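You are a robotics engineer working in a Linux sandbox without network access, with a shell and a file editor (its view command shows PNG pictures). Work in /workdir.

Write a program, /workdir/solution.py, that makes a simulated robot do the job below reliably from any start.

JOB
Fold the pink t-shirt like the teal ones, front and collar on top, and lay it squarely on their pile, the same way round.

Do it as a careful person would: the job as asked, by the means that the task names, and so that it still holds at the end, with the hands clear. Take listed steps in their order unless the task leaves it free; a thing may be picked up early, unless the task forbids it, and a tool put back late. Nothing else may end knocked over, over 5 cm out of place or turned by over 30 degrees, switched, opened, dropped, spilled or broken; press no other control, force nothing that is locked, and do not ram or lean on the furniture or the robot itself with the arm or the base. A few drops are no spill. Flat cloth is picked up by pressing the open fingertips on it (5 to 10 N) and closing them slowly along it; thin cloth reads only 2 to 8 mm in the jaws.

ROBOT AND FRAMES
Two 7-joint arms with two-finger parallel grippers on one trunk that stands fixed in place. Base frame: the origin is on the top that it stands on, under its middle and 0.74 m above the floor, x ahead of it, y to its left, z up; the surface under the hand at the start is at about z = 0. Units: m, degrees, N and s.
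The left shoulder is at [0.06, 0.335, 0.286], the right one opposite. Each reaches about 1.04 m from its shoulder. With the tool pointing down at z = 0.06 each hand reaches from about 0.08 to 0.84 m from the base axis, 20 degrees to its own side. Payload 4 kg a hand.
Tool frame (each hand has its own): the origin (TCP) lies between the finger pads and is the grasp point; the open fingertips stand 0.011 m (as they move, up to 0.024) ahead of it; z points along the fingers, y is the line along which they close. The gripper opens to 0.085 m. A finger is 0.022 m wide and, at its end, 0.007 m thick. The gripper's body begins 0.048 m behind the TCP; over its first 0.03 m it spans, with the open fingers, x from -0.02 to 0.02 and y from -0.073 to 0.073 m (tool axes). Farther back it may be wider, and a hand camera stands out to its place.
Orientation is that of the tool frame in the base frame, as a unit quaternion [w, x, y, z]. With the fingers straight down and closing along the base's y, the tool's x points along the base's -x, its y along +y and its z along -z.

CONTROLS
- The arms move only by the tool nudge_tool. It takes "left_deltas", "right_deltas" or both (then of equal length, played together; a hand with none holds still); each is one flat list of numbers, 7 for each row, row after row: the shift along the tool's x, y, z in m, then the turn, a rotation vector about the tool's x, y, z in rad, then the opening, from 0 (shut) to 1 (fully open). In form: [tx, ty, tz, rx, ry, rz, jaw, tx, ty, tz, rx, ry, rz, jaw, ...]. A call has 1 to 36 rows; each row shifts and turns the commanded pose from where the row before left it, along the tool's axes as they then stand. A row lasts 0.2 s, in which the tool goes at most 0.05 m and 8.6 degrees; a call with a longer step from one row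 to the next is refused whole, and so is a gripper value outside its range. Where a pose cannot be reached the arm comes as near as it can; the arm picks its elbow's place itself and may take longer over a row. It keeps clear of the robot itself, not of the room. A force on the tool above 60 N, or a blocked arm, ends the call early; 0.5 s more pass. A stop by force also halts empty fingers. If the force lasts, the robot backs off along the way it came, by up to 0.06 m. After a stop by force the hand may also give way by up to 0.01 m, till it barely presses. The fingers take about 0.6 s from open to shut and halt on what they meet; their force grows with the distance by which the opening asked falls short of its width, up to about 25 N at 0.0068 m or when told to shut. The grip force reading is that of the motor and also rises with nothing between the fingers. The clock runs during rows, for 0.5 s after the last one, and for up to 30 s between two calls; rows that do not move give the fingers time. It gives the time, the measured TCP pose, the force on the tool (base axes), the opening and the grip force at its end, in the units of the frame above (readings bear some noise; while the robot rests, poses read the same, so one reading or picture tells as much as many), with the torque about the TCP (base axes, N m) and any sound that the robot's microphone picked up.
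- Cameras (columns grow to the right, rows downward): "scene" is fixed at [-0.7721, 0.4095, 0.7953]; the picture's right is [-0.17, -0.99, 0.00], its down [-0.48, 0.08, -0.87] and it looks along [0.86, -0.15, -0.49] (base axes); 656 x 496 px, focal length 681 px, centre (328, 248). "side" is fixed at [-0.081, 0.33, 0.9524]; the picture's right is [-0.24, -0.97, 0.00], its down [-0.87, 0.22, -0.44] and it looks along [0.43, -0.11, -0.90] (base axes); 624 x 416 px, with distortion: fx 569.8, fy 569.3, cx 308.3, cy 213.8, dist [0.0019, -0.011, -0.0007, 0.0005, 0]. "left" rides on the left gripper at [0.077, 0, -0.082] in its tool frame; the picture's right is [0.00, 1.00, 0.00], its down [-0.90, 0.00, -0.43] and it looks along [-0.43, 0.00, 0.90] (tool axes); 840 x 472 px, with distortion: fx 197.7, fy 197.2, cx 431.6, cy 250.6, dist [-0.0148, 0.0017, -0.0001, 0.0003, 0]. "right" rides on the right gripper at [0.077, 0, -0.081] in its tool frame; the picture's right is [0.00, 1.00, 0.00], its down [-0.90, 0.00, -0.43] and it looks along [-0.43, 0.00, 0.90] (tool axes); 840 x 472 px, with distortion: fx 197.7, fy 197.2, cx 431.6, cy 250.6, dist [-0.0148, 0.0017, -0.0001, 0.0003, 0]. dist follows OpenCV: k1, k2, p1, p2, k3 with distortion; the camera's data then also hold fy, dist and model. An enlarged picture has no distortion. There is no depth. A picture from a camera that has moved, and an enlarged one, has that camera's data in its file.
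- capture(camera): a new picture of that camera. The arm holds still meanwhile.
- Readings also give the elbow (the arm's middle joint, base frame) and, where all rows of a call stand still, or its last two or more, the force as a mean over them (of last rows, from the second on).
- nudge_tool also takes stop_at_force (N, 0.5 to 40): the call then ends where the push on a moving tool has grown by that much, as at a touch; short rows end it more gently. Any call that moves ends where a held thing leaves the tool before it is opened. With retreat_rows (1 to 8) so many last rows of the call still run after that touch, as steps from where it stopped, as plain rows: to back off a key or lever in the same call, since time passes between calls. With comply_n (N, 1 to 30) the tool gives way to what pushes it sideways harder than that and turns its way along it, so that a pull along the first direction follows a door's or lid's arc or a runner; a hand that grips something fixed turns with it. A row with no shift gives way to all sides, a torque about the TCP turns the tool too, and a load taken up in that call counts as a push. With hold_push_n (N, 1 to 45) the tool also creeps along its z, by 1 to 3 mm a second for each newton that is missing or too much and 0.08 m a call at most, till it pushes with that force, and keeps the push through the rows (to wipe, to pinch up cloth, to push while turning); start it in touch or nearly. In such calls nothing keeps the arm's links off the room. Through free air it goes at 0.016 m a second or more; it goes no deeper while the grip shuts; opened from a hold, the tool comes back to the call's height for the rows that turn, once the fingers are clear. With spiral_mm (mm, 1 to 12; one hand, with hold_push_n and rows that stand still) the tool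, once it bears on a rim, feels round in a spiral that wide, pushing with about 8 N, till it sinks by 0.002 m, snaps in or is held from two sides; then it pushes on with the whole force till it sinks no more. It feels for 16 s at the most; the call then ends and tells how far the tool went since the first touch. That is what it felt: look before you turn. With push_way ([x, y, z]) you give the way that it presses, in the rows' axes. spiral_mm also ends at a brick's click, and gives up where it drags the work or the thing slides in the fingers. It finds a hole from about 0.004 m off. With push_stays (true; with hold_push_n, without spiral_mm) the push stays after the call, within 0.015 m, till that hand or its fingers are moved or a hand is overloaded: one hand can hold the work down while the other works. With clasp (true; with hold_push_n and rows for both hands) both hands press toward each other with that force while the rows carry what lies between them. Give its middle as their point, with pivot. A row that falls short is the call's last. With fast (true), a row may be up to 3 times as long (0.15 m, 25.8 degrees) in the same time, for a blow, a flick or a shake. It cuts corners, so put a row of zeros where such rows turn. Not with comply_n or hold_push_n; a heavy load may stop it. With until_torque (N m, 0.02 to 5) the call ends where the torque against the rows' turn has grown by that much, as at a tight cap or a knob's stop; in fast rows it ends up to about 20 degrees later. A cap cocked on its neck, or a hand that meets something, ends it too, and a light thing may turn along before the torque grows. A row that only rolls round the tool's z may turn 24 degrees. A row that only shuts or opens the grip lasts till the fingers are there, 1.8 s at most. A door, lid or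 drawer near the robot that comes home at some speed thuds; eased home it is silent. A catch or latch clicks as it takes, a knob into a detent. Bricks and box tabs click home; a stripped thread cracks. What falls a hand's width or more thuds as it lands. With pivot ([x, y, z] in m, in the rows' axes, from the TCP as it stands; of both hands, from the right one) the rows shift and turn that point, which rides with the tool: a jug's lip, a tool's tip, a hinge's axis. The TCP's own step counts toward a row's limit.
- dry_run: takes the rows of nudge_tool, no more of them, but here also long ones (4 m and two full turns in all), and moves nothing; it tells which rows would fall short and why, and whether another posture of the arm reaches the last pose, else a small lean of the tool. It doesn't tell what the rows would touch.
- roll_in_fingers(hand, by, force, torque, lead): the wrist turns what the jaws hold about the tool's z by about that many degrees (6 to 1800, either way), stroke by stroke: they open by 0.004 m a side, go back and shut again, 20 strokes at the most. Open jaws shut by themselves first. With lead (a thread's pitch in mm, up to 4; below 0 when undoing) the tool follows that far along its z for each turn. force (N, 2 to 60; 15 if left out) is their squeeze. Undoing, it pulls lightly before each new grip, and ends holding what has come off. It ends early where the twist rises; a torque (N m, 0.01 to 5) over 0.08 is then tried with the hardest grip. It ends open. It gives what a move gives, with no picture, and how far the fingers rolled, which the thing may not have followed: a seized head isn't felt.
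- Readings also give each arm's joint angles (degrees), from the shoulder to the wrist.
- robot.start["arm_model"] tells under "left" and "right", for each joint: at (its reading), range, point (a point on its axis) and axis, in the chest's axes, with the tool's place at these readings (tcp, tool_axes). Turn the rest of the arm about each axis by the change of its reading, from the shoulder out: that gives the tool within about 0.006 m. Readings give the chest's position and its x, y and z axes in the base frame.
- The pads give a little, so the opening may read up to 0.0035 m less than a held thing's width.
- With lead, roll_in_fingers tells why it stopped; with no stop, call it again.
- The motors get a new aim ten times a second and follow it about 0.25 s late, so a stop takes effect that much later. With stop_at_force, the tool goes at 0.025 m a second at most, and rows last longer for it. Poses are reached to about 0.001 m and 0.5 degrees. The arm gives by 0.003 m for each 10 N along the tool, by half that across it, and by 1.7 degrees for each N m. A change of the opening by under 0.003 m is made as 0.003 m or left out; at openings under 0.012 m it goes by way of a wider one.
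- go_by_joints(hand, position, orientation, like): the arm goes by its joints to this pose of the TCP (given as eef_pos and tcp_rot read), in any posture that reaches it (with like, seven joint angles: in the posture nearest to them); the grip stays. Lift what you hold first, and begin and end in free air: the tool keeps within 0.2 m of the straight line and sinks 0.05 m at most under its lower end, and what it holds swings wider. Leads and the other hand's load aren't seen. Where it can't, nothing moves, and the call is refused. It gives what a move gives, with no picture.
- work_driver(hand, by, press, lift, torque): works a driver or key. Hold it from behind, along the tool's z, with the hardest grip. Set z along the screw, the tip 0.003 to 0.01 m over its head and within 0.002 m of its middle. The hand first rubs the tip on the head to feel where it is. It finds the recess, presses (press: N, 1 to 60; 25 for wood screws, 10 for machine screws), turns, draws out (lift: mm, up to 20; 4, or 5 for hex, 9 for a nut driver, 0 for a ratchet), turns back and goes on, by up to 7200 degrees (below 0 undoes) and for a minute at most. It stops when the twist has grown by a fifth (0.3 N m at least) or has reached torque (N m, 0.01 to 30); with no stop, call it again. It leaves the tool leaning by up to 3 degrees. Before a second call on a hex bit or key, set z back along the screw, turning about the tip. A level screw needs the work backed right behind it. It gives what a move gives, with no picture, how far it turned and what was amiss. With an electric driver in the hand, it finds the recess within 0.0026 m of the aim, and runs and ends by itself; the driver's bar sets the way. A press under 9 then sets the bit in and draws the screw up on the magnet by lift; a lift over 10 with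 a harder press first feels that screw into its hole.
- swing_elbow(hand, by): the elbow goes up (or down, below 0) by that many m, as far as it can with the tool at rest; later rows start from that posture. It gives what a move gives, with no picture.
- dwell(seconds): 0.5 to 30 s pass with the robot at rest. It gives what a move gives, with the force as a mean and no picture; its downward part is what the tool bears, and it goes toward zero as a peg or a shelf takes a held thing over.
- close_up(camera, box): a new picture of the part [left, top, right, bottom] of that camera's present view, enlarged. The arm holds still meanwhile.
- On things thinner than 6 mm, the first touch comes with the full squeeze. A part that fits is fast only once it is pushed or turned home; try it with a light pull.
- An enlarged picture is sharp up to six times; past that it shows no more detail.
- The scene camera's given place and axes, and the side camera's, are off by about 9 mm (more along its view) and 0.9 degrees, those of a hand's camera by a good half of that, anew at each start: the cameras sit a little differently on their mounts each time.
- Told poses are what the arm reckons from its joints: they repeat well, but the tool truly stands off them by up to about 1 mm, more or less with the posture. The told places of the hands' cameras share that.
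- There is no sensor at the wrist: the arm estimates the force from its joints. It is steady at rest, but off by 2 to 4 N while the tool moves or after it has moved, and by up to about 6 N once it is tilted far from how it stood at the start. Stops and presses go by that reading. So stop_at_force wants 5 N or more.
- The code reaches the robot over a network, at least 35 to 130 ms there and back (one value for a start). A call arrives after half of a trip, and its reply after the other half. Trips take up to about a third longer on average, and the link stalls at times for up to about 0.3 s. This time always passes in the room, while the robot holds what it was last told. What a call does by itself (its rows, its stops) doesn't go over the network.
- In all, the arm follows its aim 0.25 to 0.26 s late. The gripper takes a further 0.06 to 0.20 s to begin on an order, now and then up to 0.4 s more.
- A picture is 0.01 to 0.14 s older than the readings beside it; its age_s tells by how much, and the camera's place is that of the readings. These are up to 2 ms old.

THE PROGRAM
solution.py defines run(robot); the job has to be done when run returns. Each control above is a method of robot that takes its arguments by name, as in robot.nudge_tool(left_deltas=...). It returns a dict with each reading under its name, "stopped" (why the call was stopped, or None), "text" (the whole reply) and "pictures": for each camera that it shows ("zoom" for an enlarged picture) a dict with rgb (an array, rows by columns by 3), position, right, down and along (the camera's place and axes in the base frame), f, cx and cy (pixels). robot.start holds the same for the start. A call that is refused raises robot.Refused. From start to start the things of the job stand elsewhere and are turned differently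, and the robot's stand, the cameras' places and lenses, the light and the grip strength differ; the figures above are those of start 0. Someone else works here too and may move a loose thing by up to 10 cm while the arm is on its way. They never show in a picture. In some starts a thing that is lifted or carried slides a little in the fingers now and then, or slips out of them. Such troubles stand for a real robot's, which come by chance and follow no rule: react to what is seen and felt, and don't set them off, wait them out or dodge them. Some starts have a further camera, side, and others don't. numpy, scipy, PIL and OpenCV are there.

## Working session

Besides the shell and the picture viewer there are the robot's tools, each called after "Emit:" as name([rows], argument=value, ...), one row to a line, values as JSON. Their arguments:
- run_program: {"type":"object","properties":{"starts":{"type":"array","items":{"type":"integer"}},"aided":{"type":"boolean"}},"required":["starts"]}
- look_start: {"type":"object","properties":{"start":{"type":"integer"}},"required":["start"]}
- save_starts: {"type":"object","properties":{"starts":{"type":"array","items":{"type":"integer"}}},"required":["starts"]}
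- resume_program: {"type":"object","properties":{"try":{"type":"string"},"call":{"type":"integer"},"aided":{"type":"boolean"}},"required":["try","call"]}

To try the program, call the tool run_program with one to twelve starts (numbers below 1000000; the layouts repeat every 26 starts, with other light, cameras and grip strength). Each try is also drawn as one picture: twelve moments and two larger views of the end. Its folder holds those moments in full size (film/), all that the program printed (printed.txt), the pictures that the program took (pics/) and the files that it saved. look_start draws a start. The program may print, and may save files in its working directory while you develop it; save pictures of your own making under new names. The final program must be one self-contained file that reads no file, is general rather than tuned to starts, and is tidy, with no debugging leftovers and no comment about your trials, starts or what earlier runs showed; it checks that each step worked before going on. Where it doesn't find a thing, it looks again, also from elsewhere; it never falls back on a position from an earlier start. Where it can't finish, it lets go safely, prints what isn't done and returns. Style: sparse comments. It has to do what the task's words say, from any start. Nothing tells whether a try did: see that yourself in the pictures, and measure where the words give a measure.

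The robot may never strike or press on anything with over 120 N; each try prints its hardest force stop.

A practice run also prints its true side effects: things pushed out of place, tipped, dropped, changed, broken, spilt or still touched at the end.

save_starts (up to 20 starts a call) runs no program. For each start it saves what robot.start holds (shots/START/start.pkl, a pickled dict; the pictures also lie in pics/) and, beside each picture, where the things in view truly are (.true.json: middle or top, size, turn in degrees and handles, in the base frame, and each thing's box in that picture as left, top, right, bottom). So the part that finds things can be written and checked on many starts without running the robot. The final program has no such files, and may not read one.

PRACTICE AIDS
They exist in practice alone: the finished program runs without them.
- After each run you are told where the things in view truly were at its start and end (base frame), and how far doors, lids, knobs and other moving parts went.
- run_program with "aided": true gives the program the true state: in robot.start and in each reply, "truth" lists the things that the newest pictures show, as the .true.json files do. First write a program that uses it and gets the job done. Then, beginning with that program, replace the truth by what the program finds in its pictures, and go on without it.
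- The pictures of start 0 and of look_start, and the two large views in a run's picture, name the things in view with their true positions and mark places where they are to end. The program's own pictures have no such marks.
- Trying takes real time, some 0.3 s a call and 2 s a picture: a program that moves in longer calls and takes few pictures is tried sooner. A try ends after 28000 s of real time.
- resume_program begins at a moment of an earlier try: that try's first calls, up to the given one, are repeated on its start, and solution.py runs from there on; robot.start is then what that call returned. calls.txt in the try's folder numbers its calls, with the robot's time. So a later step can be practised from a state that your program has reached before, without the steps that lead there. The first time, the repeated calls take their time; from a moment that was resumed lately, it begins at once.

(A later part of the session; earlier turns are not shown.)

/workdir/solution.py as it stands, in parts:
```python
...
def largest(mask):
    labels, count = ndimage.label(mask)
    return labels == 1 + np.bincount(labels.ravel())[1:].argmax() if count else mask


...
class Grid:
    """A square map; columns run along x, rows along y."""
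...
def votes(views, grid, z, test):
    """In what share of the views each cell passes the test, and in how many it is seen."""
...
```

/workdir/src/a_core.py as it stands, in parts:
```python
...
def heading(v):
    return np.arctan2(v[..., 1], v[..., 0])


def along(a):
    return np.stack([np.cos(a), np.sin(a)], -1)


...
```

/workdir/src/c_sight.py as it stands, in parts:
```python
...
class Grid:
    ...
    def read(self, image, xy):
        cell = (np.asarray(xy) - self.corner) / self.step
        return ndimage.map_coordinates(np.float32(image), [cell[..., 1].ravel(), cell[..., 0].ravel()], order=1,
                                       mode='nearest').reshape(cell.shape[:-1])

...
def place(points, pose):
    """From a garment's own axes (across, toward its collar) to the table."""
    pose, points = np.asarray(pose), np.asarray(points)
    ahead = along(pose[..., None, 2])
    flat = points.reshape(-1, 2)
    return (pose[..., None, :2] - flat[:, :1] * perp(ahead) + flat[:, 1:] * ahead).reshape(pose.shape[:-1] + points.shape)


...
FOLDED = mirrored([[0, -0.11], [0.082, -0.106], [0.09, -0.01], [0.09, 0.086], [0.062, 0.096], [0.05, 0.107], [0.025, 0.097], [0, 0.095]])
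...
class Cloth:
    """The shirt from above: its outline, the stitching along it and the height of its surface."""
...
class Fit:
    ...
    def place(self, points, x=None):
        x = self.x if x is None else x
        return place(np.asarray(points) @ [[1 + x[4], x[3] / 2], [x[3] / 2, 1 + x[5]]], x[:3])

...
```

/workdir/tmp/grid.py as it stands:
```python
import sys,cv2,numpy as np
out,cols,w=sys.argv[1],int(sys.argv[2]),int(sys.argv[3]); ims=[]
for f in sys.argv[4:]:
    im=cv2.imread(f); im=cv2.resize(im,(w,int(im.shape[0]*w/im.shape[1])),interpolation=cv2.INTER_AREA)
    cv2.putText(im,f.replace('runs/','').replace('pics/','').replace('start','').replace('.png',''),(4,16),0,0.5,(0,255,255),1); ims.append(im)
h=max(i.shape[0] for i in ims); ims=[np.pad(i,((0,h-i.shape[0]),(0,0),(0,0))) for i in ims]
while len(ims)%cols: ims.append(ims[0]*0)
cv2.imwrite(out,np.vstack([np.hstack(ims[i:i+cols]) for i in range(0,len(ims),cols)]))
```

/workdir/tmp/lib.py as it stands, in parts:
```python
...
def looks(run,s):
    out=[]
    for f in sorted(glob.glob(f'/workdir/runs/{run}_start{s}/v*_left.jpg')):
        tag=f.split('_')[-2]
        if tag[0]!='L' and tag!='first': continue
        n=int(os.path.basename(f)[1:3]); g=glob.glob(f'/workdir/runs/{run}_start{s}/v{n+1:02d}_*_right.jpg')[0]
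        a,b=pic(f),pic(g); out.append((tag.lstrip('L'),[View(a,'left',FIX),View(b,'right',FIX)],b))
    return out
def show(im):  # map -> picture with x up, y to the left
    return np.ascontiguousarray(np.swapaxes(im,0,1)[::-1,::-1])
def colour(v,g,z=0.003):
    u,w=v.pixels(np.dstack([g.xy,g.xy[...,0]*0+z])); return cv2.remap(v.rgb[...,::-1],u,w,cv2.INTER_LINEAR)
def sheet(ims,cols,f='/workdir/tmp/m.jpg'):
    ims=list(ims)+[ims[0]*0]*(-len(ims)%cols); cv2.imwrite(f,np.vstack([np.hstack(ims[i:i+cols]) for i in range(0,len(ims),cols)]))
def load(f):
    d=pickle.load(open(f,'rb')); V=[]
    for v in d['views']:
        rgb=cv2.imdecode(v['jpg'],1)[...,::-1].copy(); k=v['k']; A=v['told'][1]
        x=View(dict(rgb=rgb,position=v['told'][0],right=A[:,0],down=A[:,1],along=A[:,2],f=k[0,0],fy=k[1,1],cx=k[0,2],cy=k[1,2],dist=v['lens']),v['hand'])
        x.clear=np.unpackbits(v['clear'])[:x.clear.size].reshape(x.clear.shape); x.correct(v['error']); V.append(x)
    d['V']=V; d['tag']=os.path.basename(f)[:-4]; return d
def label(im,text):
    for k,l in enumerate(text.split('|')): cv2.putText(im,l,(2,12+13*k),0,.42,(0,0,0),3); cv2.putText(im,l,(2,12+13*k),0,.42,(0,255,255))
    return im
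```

View /workdir/tmp/m2.jpg

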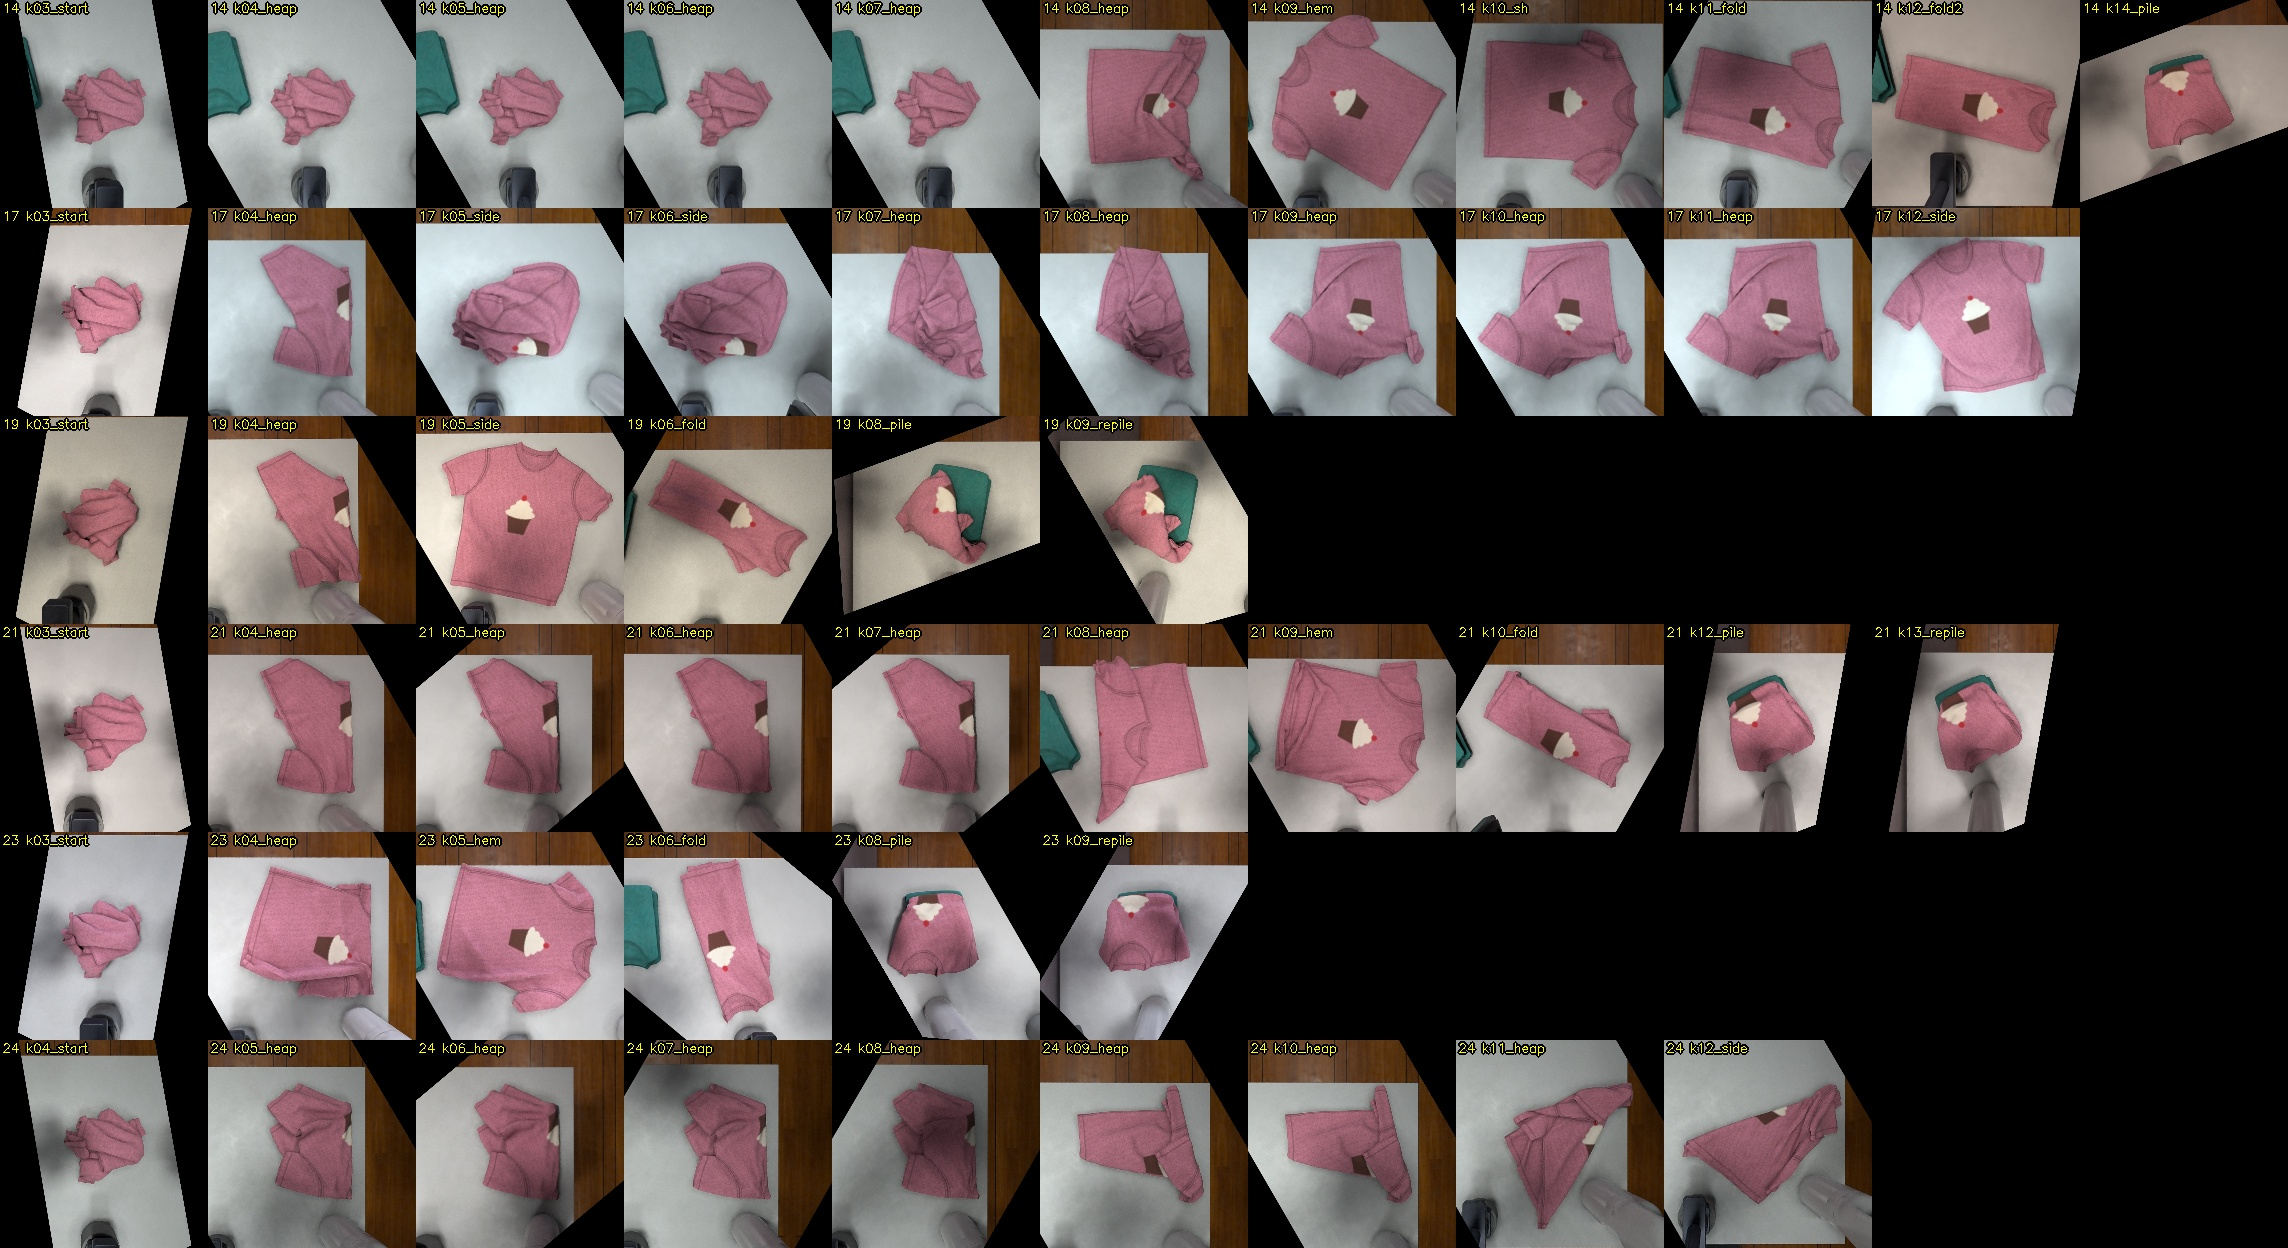

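```bash
cd /workdir; cat > tmp/t13.py <<'E'
exec(open('/workdir/tmp/lib.py').read())
import re
ims=[]
for s in (1,4,5,13,14,19,21,23):
    for f in sorted(glob.glob(f'runs/013_start{s}/k*fold*.pkl')):
        d=load(f); c=Cloth(d['V'],d['spot'],d['edges']); ctr,_,turn=cv2.minAreaRect(np.float32(c.cells))
        u,sv,vt=np.linalg.svd(c.cells-c.centre,full_matrices=False); a=heading(vt[0])
        if (c.print.mean(0)-c.centre)@along(a)<0 and len(c.print): pass
        uv=np.dstack(np.meshgrid(np.arange(-0.15,0.15,0.0013),np.arange(0.25,-0.25,-0.0013)))
        class G: xy=place(uv,np.r_[c.centre,a])
        ims.append(label(colour(d['V'][0],G),f"{s} {d['tag']}"))
sheet(ims,7)
E
python3 tmp/t13.py; grep -h -E "band|final|fold.* plan|pinched|laid" runs/013_start{1,4,14,23}/log.txt | cut -c1-170 | grep -A30 -E "fold plan" | sed 's/tip.*//'; ls runs/013_start{1,4,14,23}/w*
```

```text
[189|1649] fold plan 7.755 2.758 0.662 [0.26, -0.14, 3.403] [[0.268, -0.276], [0.186, 0.076]] 0.362 | o [85.3, 84.8] 
[206|1783] pinched | o [3.1, 5.2] 
[214|1925] laid True | o [3.1, 2.9] 
[220|1970] band [0.316, -0.115, 1.861] w 0.154 taper 0.077 len 0.437 neck 0.026 0.002 out 0.008 0.036 | o [85.3, 85.3] 
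[220|1972] refold plan 5.685 2.758 0.0 [0.26, -0.14, 3.403] [[0.323, -0.329], [0.217, 0.049]] 0.362 | o [85.3, 85.3] 
[240|2105] pinched | o [7.3, 6.0] 
[249|2203] laid True | o [4.7, 5.7] 
[260|2242] band [0.325, -0.112, 1.84] w 0.161 taper 0.006 len 0.426 neck 0.0 0.003 out 0.002 0.012 | o [85.3, 85.3] 
[289|2443] pinched | o [4.4, 5.2] 
[299|2545] laid True | o [3.9, 2.9] 
[310|2581] final [0.008, 0.013] -0.002 0.214 0.217 | o [85.3, 85.3] 
[327|2743] pinched | o [3.6, 7.5] 
[336|2820] laid True | o [3.6, 6.5] 
[52|417] pinched | o [6.0, 2.7] 
[67|762] laid True | o [4.8, 2.1] 
[93|958] pinched | o [3.9, 2.7] 
[104|1069] laid True | o [3.6, 2.7] 
[110|1099] fold plan 7.301 3.919 0.0 [0.3, -0.02, 2.88] [[0.186, -0.152], [0.276, 0.188]] 0.362 | o [85.2, 85.2] 
[126|1186] pinched | o [5.1, 6.9] 
[135|1269] laid True | o [4.8, 3.6] 
[144|1302] band [0.351, -0.04, 4.406] w 0.151 taper -0.012 len 0.408 neck -0.012 0.008 out 0.031 0.006 | o [85.2, 85.2] 
[144|1304] refold plan 7.036 3.976 0.0 [0.28, -0.02, 2.88] [[0.26, -0.197], [0.35, 0.149]] 0.362 | o [85.2, 85.2] 
[163|1435] pinched | o [7.2, 6.3] 
[172|1622] laid True | o [6.9, 6.0] 
[180|1686] band [0.338, -0.037, 4.408] w 0.172 taper -0.087 len 0.405 neck -0.006 0.006 out 0.009 0.007 | o [85.2, 85.2] 
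[208|1920] pinched | o [7.2, 6.9] 
[217|2095] laid True | o [6.3, 4.8] 
[230|2151] final [-0.001, 0.012] -0.034 0.203 0.217 | o [84.9, 85.2] 
[99|978] pinched | o [3.3, 3.3] 
[113|1131] laid True | o [2.9, 2.9] 
[139|1324] pinched | o [7.7, 3.5] 
[151|1435] laid True | o [3.5, 3.3] 
[173|1641] pinched | o [7.7, 4.4] 
[184|1823] laid True | o [3.3, 3.5] 
[191|1865] fold plan 17.012 9.329 0.086 [0.12, -0.04, 2.88] [[0.202, -0.302], [0.224, 0.068]] 0.362 | o [85.1, 85.1] 
[207|1991] pinched | o [7.7, 6.8] 
[217|2119] laid True | o [3.5, 2.9] 
[222|2153] fold2 plan 3.253 0 0.084 [0.281, -0.077, -0.236] [[0.326, 0.11], [0.236, -0.264]] 0.385 | o [85.1, 85.1] 
[234|2233] pinched | o [6.8, 6.4] 
[240|2286] laid True | o [4.0, 3.3] 
[247|2313] band [0.192, -0.069, 4.47] w 0.182 taper -0.005 len 0.434 neck 0.0 0.003 out 0.002 0.001 | o [85.1, 85.1] 
[270|2427] pinched | o [3.3, 4.4] 
[279|2543] laid True | o [2.9, 4.0] 
[293|2586] final [0.003, 0.017] -0.011 0.211 0.208 | o [85.1, 85.1] 
[51|441] pinched | o [4.1, 2.8] 
[66|754] laid True | o [3.2, 2.0] 
[87|905] pinched | o [6.4, 3.2] 
[98|1035] laid True | o [3.6, 3.2] 
[105|1065] fold plan 5.697 2.165 0.0 [0.32, 0.0, 4.974] [[0.464, 0.158], [0.366, -0.204]] 0.362 | o [84.8, 85.3] 
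[124|1148] pinched | o [3.6, 3.2] 
[134|1240] laid True | o [3.6, 3.2] 
[144|1271] band [0.3, 0.066, 3.442] w 0.159 taper -0.028 len 0.437 neck 0.024 0.003 out 0.004 0.015 | o [85.3, 85.3] 
[172|1413] pinched | o [2.4, 2.0] 
[181|1565] laid True | o [2.4, 2.0] 
[193|1635] final [0.008, 0.02] -0.022 0.207 0.228 | o [84.8, 85.3] 
[208|1903] pinched | o [5.6, 3.2] 
[215|2050] laid True | o [4.8, 3.2] 
runs/013_start1/w03_heaphang_left.jpg
runs/013_start1/w03_heaphang_scene.jpg
runs/013_start1/w03_heaphang_side.jpg
runs/013_start1/w03_preshake_left.jpg
runs/013_start1/w07_heaphang_left.jpg
runs/013_start1/w07_heaphang_scene.jpg
runs/013_start1/w07_heaphang_side.jpg
runs/013_start1/w07_preshake_left.jpg
runs/013_start1/w09_foldhang_left.jpg
runs/013_start1/w09_foldhang_scene.jpg
runs/013_start1/w09_foldhang_side.jpg
runs/013_start1/w10_refoldhang_left.jpg
runs/013_start1/w10_refoldhang_scene.jpg
runs/013_start1/w10_refoldhang_side.jpg
runs/013_start1/w12_pilehang_left.jpg
runs/013_start1/w12_pilehang_scene.jpg
runs/013_start1/w12_pilehang_side.jpg
runs/013_start1/w13_repilehang_left.jpg
runs/013_start1/w13_repilehang_scene.jpg
runs/013_start1/w13_repilehang_side.jpg
runs/013_start14/w07_heaphang_left.jpg
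runs/013_start14/w07_heaphang_scene.jpg
runs/013_start14/w07_heaphang_side.jpg
runs/013_start14/w10_foldhang_left.jpg
runs/013_start14/w10_foldhang_scene.jpg
runs/013_start14/w10_foldhang_side.jpg
runs/013_start14/w11_fold2hang_left.jpg
runs/013_start14/w11_fold2hang_scene.jpg
runs/013_start14/w11_fold2hang_side.jpg
runs/013_start14/w13_pilehang_left.jpg
runs/013_start14/w13_pilehang_scene.jpg
runs/013_start14/w13_pilehang_side.jpg
runs/013_start23/w03_heaphang_left.jpg
runs/013_start23/w03_heaphang_scene.jpg
runs/013_start23/w03_heaphang_side.jpg
runs/013_start23/w05_foldhang_left.jpg
runs/013_start23/w05_foldhang_scene.jpg
runs/013_start23/w05_foldhang_side.jpg
runs/013_start23/w07_pilehang_left.jpg
runs/013_start23/w07_pilehang_scene.jpg
runs/013_start23/w07_pilehang_side.jpg
runs/013_start23/w08_repilehang_left.jpg
runs/013_start23/w08_repilehang_scene.jpg
runs/013_start23/w08_repilehang_side.jpg
runs/013_start4/w03_heaphang_left.jpg
runs/013_start4/w03_heaphang_scene.jpg
runs/013_start4/w03_heaphang_side.jpg
runs/013_start4/w05_foldhang_left.jpg
runs/013_start4/w05_foldhang_scene.jpg
runs/013_start4/w05_foldhang_side.jpg
runs/013_start4/w06_refoldhang_left.jpg
runs/013_start4/w06_refoldhang_scene.jpg
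runs/013_start4/w06_refoldhang_side.jpg
runs/013_start4/w08_pilehang_left.jpg
runs/013_start4/w08_pilehang_scene.jpg
runs/013_start4/w08_pilehang_side.jpg
```

View /workdir/tmp/m.jpg

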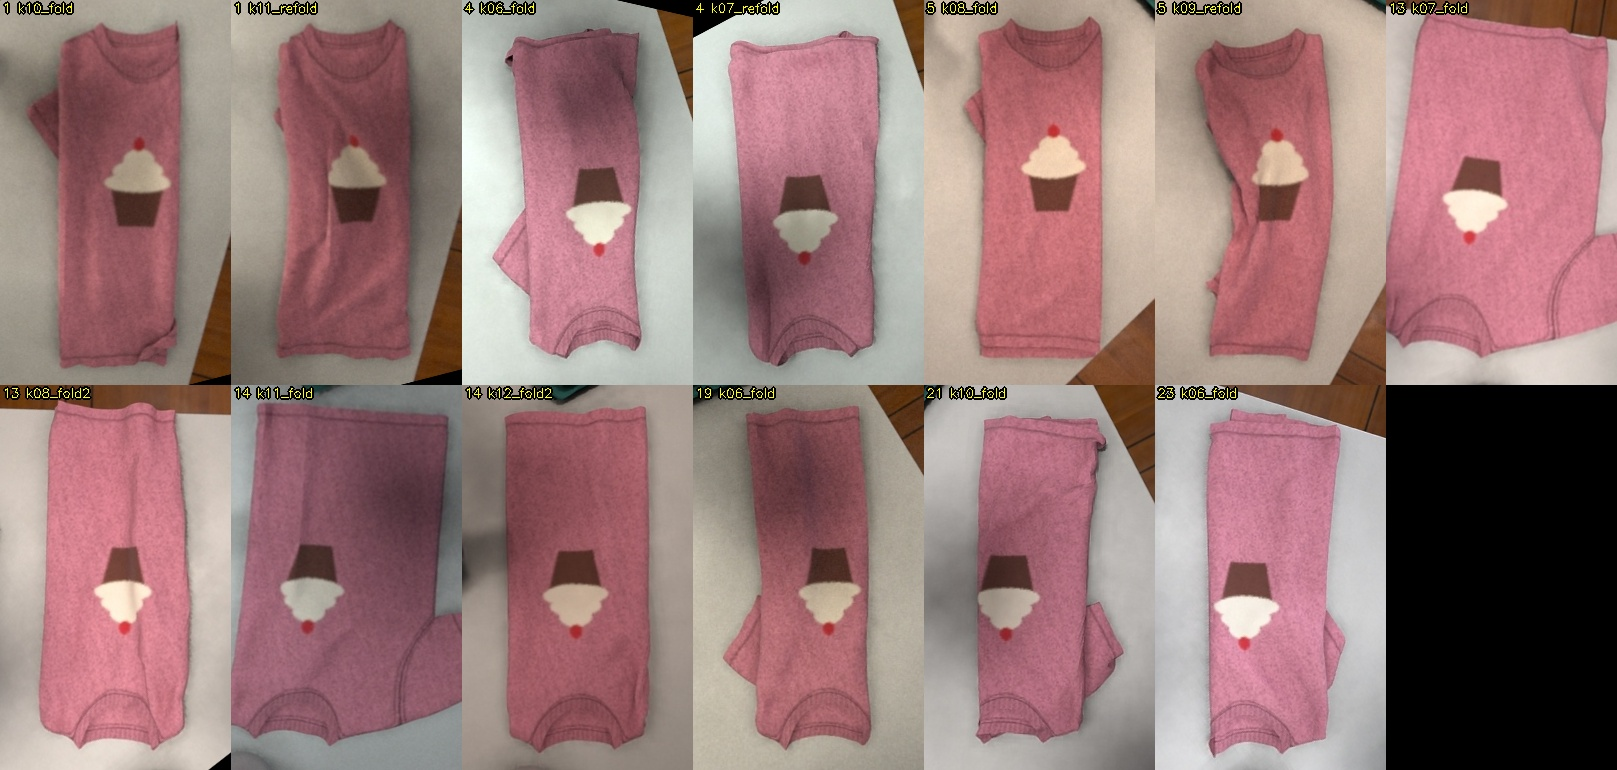

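```bash
cd /workdir; python3 tmp/grid.py tmp/g.jpg 3 620 runs/013_start14/w13_pilehang_{scene,side,left}.jpg runs/013_start4/w08_pilehang_{scene,side,left}.jpg runs/013_start13/w*_pilehang_{scene,side,left}.jpg; cat > tmp/t13b.py <<'E'
exec(open('/workdir/tmp/lib.py').read())
ims=[]
for s in (1,4,13,14,21,23):
    for f in sorted(glob.glob(f'runs/013_start{s}/k*pile.pkl')):
        d=load(f)
        uv=np.dstack(np.meshgrid(np.arange(-0.16,0.16,0.001),np.arange(0.17,-0.15,-0.001)))
        class G: xy=place(uv,d['pile'])
        im=colour(d['V'][0],G,0.05)
        cv2.polylines(im,[np.int32(np.c_[(FOLDED[:,0]+0.16)*1000,(0.17-FOLDED[:,1])*1000])],True,(255,255,0),1)
        ims.append(label(im,f"{s} {d['tag']}"))
sheet(ims,5)
E
python3 tmp/t13b.py
```

```text
(no output)
```

View /workdir/tmp/g.jpg

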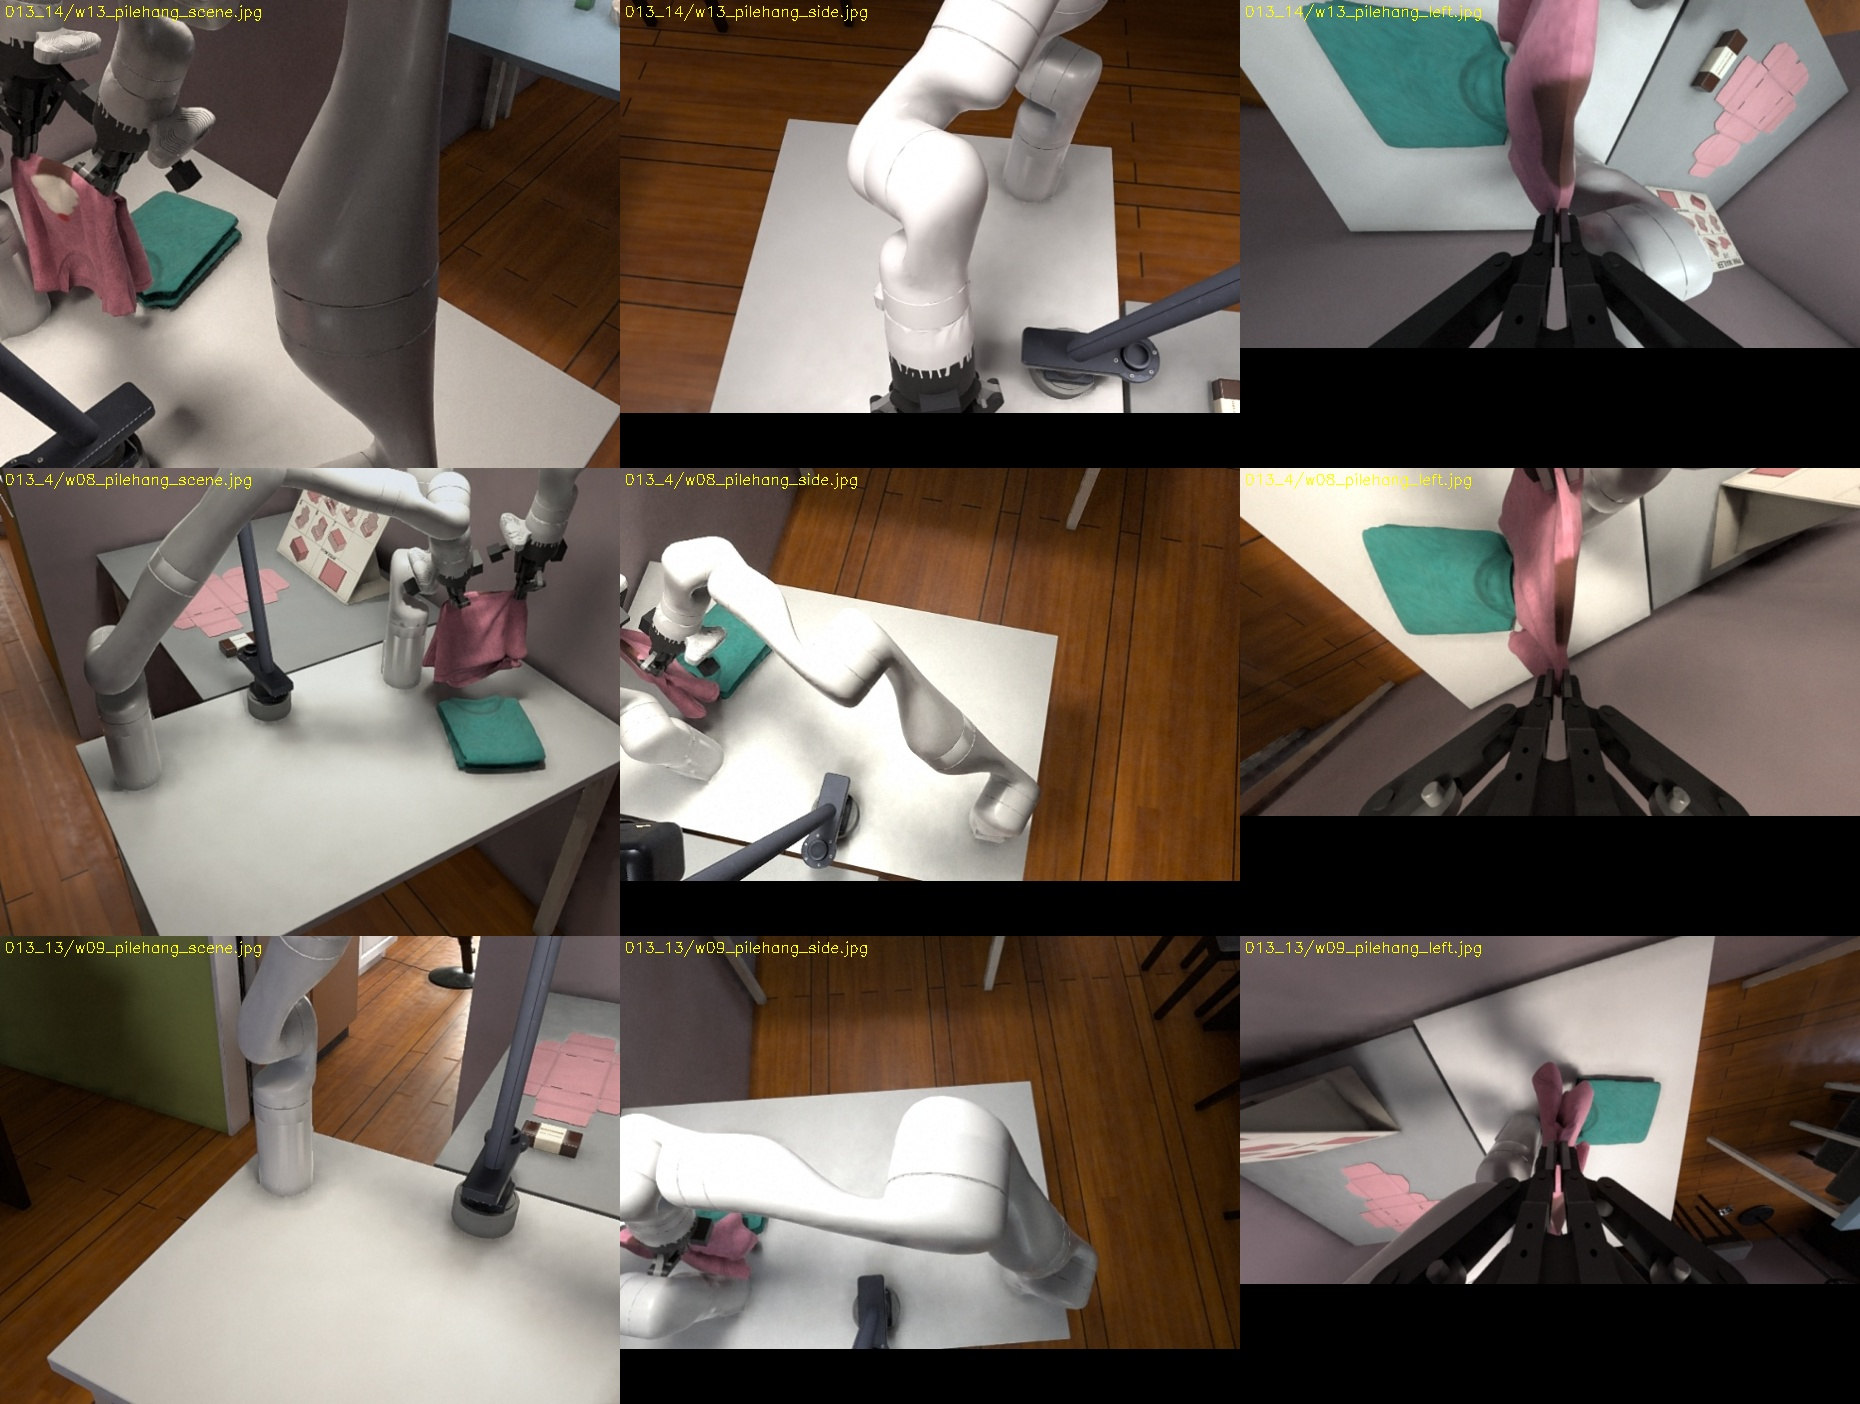

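View /workdir/tmp/m.jpg

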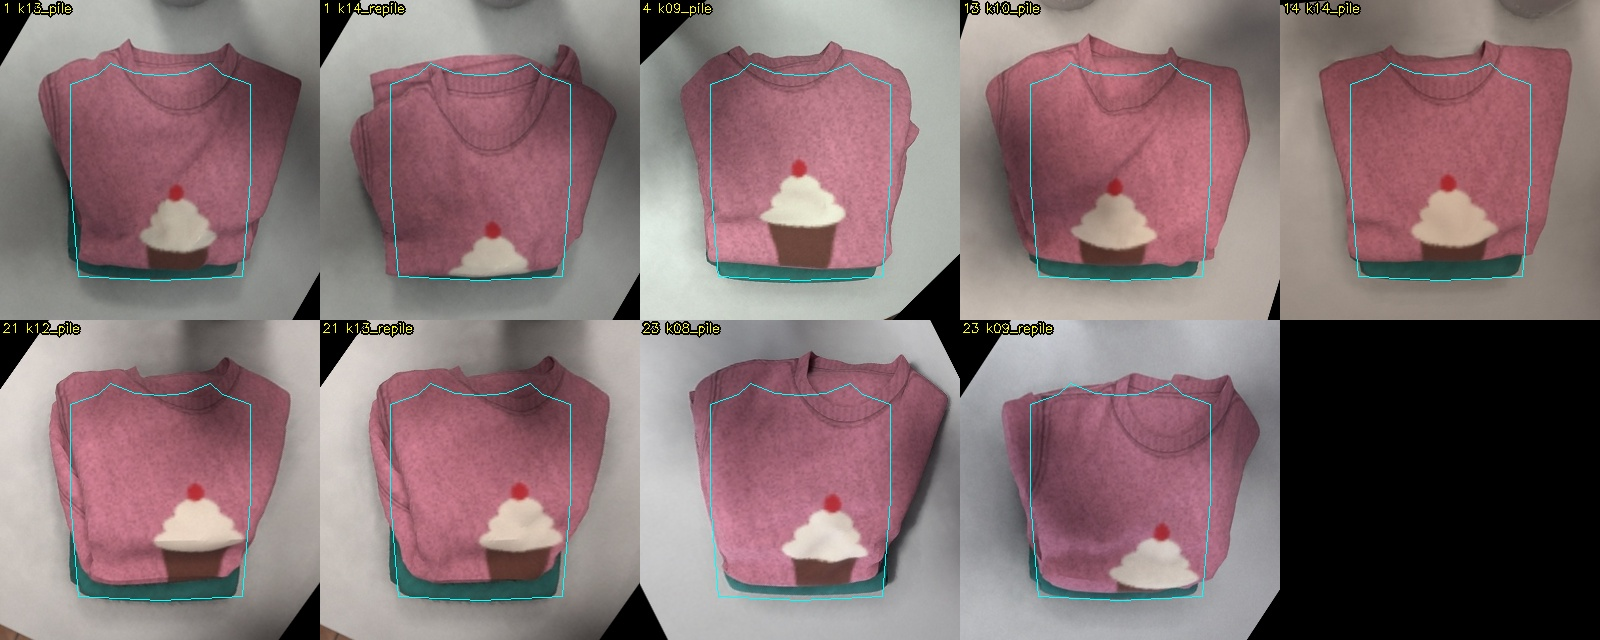

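```bash
cd /workdir; sed -n '563,574p;647,700p' runs/011_start2/solution.py | cut -c1-250; grep -n "^K *=" -A3 runs/011_start2/solution.py | cut -c1-250; which gcc cc g++ clang tcc; python3 -c "import numba" ; python3 -c "import mujoco"; cat > tmp/t11.py <<'E'
exec(open('/workdir/tmp/lib.py').read())
ims=[]
for s in (1,2,4,5,7,13,14,17,19,21,23,24):
    L=looks('011',s); tags=[l[0] for l in L]; print(s,tags)
    k=[i for i,t in enumerate(tags) if 'fold' in t]
    if not k: continue
    row=[]
    for tag,V,b in L[k[0]-1:]:
        g=Grid((0.28,0),0.6,0.006)
        sh,_=votes(V,g,0.004,is_pink); m=largest(sh>0.6); c=g.xy[m].mean(0)
        g=Grid(c,0.27,0.0021)
        row.append(label(show(colour(V[0],g)),f'{s} {tag}'))
    ims+=(row+[row[0]*0]*5)[:5]
sheet(ims,5)
E
python3 tmp/t11.py
```

```text
    def fold_options(s, pose, sgn, hem, cuff, jaws='u', k=0.8, w=0.092, width=0.035, short=False):
        for order in (1, -1):
            steps = []
            for t in ((0, 0.5, 1) if short else (0, 0.25, 0.5, 0.75, 1)):
                step = {}
                for h, (name, g) in zip(HANDS, (('hem', hem), ('cuff', cuff))[::order]):
                    ang = {'u': (90, 90), 'v': (0, 0), 'd': (45, 90), 'm': (0, 90)}[jaws][name == 'cuff']
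                    r = abs(g[0]) - w - 0.5 * width * np.sin(np.radians(ang))
                    x = g - [sgn * r * (1 - np.cos(np.pi * t)), 0]
                    step[h] = Way(at(place(x, pose), 0.012 * t + (k * r + 0.008) * np.sin(np.pi * t)), pose[2] + sgn * np.radians(ang), 0 if t == 0 else 15, t == 0, 0.015)
                steps.append(step)
            yield 0, steps, order
    def side_folds(s, jaws, k, sweep, width):
        pose, l, body, down = s.pose_now(); s.note('flat', pose, l)
        for sgn in (1, -1):
            c = local(s.pink['own_corners'], pose); hem = c[:2][np.argmax(c[:2, 0] * sgn)]; cuff = c[2:][np.argmax(c[2:, 0] * sgn)]
            if sgn < 0:
                pose = np.r_[place(np.array([hem[0] + HALF, hem[1] + 0.215]), pose), pose[2]]
                c = local(s.pink['own_corners'], pose); hem = c[:2][np.argmax(c[:2, 0] * sgn)]; cuff = c[2:][np.argmax(c[2:, 0] * sgn)]
            hem = hem + {'u': [-sgn * (width / 2 + 0.005), 0.014], 'v': [-sgn * 0.012, width / 2 + 0.005], 'm': [-sgn * 0.012, width / 2 + 0.005], 'd': [-sgn * 0.02, 0.02]}[jaws]
            cuff = cuff + [-sgn * 0.012, -0.028]
            cost, worst, poses, order = s.best(s.fold_options(pose, sgn, hem, cuff, jaws, k, width=width)); s.note('fold', sgn, cost, worst, hem, cuff)
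            s.hover(poses, width); ok = s.pinch(poses, width); s.note('fold pinched', ok)
            s.carry(part(poses, 1)); s.note('folded'); s.snap(f'fold{sgn}', HANDS[order < 0], 'scene')
            inward = at(sgn * perp(along(pose[2])), 0)
            s.let_go({h: inward * sweep for h in HANDS}, width); s.look(f'fold{sgn}', pose[:2])
            if sgn > 0: after = pose
        n = local(s.pink['neck'], pose)
        return np.r_[place(np.array([n[0], 0]), pose), pose[2]]
    def zlay(s, pose, width=0.04):
        g = np.array([[0.07, 0.385 - 0.215], [-0.07, 0.385 - 0.215]]); hang = 0.385 - width / 2; top = 0.042
        def options():
            c, d = s.pile[:2], along(s.pile[2]); a = natural(s.pile[2] + np.pi / 2)
            for o in (1, -1):
                gr = place(g, pose)[::o]
                a1 = natural(heading(place(g, [0, 0, s.pile[2] + np.pi])[::o][0] - place(g, [0, 0, s.pile[2] + np.pi])[::o][1]))
                steps = lift_steps(gr, c + 0.10 * d, a1, 0.14, top + hang + 0.04); n = len(steps)
                steps += [bar(c + x * d, a1, 0.14, top + z, 15, speed=0.025) for x, z in ((0.10, hang + 0.005), (-0.01, hang - 0.095), (-0.115, hang - 0.21), (-0.02, 0.09), (0.055, 0.02))]
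                yield 0, steps, n
        cost, worst, poses, n = s.best(options()); s.note('zlay', cost, worst, [[round(float(s.planner.hindrance(h, p['q'])[0]), 1) for p in poses[h]] for h in HANDS], np.degrees(poses['left'][-1]['q']).round())
        s.hover(poses, width); ok = s.pinch(poses, width, thick=0.01); s.note('z pinched', ok)
        s.carry(part(poses, 1, n)); s.snap('zhang', 'scene', 'side', 'left'); s.note('hang', {k: s.pink[k] for k in ('own_corners', 'neck')})
        s.carry(part(poses, n, n + 3)); s.snap('zturn', 'scene', 'side'); s.note('turn', {k: s.pink[k] for k in ('own_corners', 'neck')})
        s.carry(part(poses, n + 3)); s.note('z laid'); s.let_go({h: at(along(s.pile[2]), 0) * 0.02 for h in HANDS}); s.look('z', s.pile[:2], 0.18)
    def half(s, pose, width=0.04):
        g = np.array([[0.07, 0.385 - 0.215], [-0.07, 0.385 - 0.215]]); r = 0.385 - width / 2 - 0.203; v = along(pose[2])
        def options():
            for o in (1, -1):
                gr = place(g, pose)[::o]; a = natural(heading(gr[0] - gr[1]))
                yield 0, [bar(gr.mean(0) - v * r * (1 - np.cos(np.pi * t)), a, 0.14, 0.02 * t + 0.75 * r * np.sin(np.pi * t), 15 * (t > 0), level=t == 0, speed=0.025) for t in (0, 0.25, 0.5, 0.75, 1)], o
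        cost, worst, poses, o = s.best(options()); s.note('half', cost, worst)
        s.hover(poses, width); ok = s.pinch(poses, width, thick=0.01); s.note('half pinched', ok)
        s.carry(part(poses, 1)); s.let_go({h: at(-v, 0) * 0.02 for h in HANDS}); s.look('half', pose[:2], 0.2)
        return np.r_[place(np.array([0, 0.203 + width / 2 - 0.215 - 0.11]), pose), pose[2] + np.pi]
    def transfer(s, pose, floor=0.0, width=0.04):
        g = np.array([[0.07, -0.11 + 0.028], [-0.07, -0.11 + 0.028]]); hang = 0.2 - width / 2; top = 0.042
        def options():
            c, d = s.pile[:2], along(s.pile[2])
            for o in (1, -1):
                gr = place(g, pose)[::o]; e = place(g, s.pile)[::o]; a1 = natural(heading(e[0] - e[1]))
                steps = lift_steps(gr, c + 0.135 * d, a1, 0.14, top + hang + 0.04, floor); n = len(steps)
                steps += [bar(c + x * d, a1, 0.14, top + z, 15, speed=0.025) for x, z in ((0.135, hang), (0.03, hang * 0.5), (-0.05, 0.035), (-0.07, 0.015))]
                yield 0, steps, n
        cost, worst, poses, n = s.best(options()); s.note('transfer', cost, worst)
        s.hover(poses, width); ok = s.pinch(poses, width, thick=0.016); s.note('t pinched', ok)
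        s.carry(part(poses, 1, n)); s.snap('thang', 'scene', 'side', 'left'); s.note('hang', {k: s.pink[k] for k in ('own_corners', 'neck')})
510:K = dict(hem=np.array([0.142, 0.022 - 0.215]), cuff=np.array([0.205, 0.30 - 0.215]), sh=np.array([0.13, 0.38 - 0.215]), neck=np.array([0, 0.41 - 0.215]))
511-M = np.array([-1, 1])
512-
513-def place(pts, pose):
1 ['first', 'heap', 'heap', 'side0', 'cuffs1', 'hem2', 'fold1', 'fold-1', 'z']
2 ['first', 'heap', 'heap', 'side0', 'hem1', 'fold1', 'fold-1', 'z']
4 ['first', 'heap', 'heap', 'side0', 'cuffs1']
5 ['first', 'heap', 'heap', 'side0', 'side1', 'cuffs2']
7 ['first', 'heap', 'heap', 'cuffs0']
13 ['first', 'heap', 'heap']
14 ['first', 'heap', 'heap', 'hem0', 'sh1', 'fold1', 'fold-1', 'z']
17 ['first', 'heap', 'heap', 'side0', 'cuffs1']
19 ['first', 'heap', 'heap', 'side0', 'cuffs1', 'cuffs2', 'hem3', 'fold1', 'fold-1', 'z']
21 ['first', 'heap', 'heap', 'cuffs0', 'hem1', 'side2']
23 ['first', 'heap', 'heap', 'hem0', 'fold1', 'fold-1', 'z']
24 ['first', 'heap', 'heap', 'side0', 'cuffs1']which: no gcc in (/usr/local/sbin:/usr/local/bin:/usr/sbin:/usr/bin:/sbin:/bin)
which: no cc in (/usr/local/sbin:/usr/local/bin:/usr/sbin:/usr/bin:/sbin:/bin)
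which: no g++ in (/usr/local/sbin:/usr/local/bin:/usr/sbin:/usr/bin:/sbin:/bin)
which: no clang in (/usr/local/sbin:/usr/local/bin:/usr/sbin:/usr/bin:/sbin:/bin)
which: no tcc in (/usr/local/sbin:/usr/local/bin:/usr/sbin:/usr/bin:/sbin:/bin)
Traceback (most recent call last):
  File "<string>", line 1, in <module>
    import numba
ModuleNotFoundError: No module named 'numba'
```

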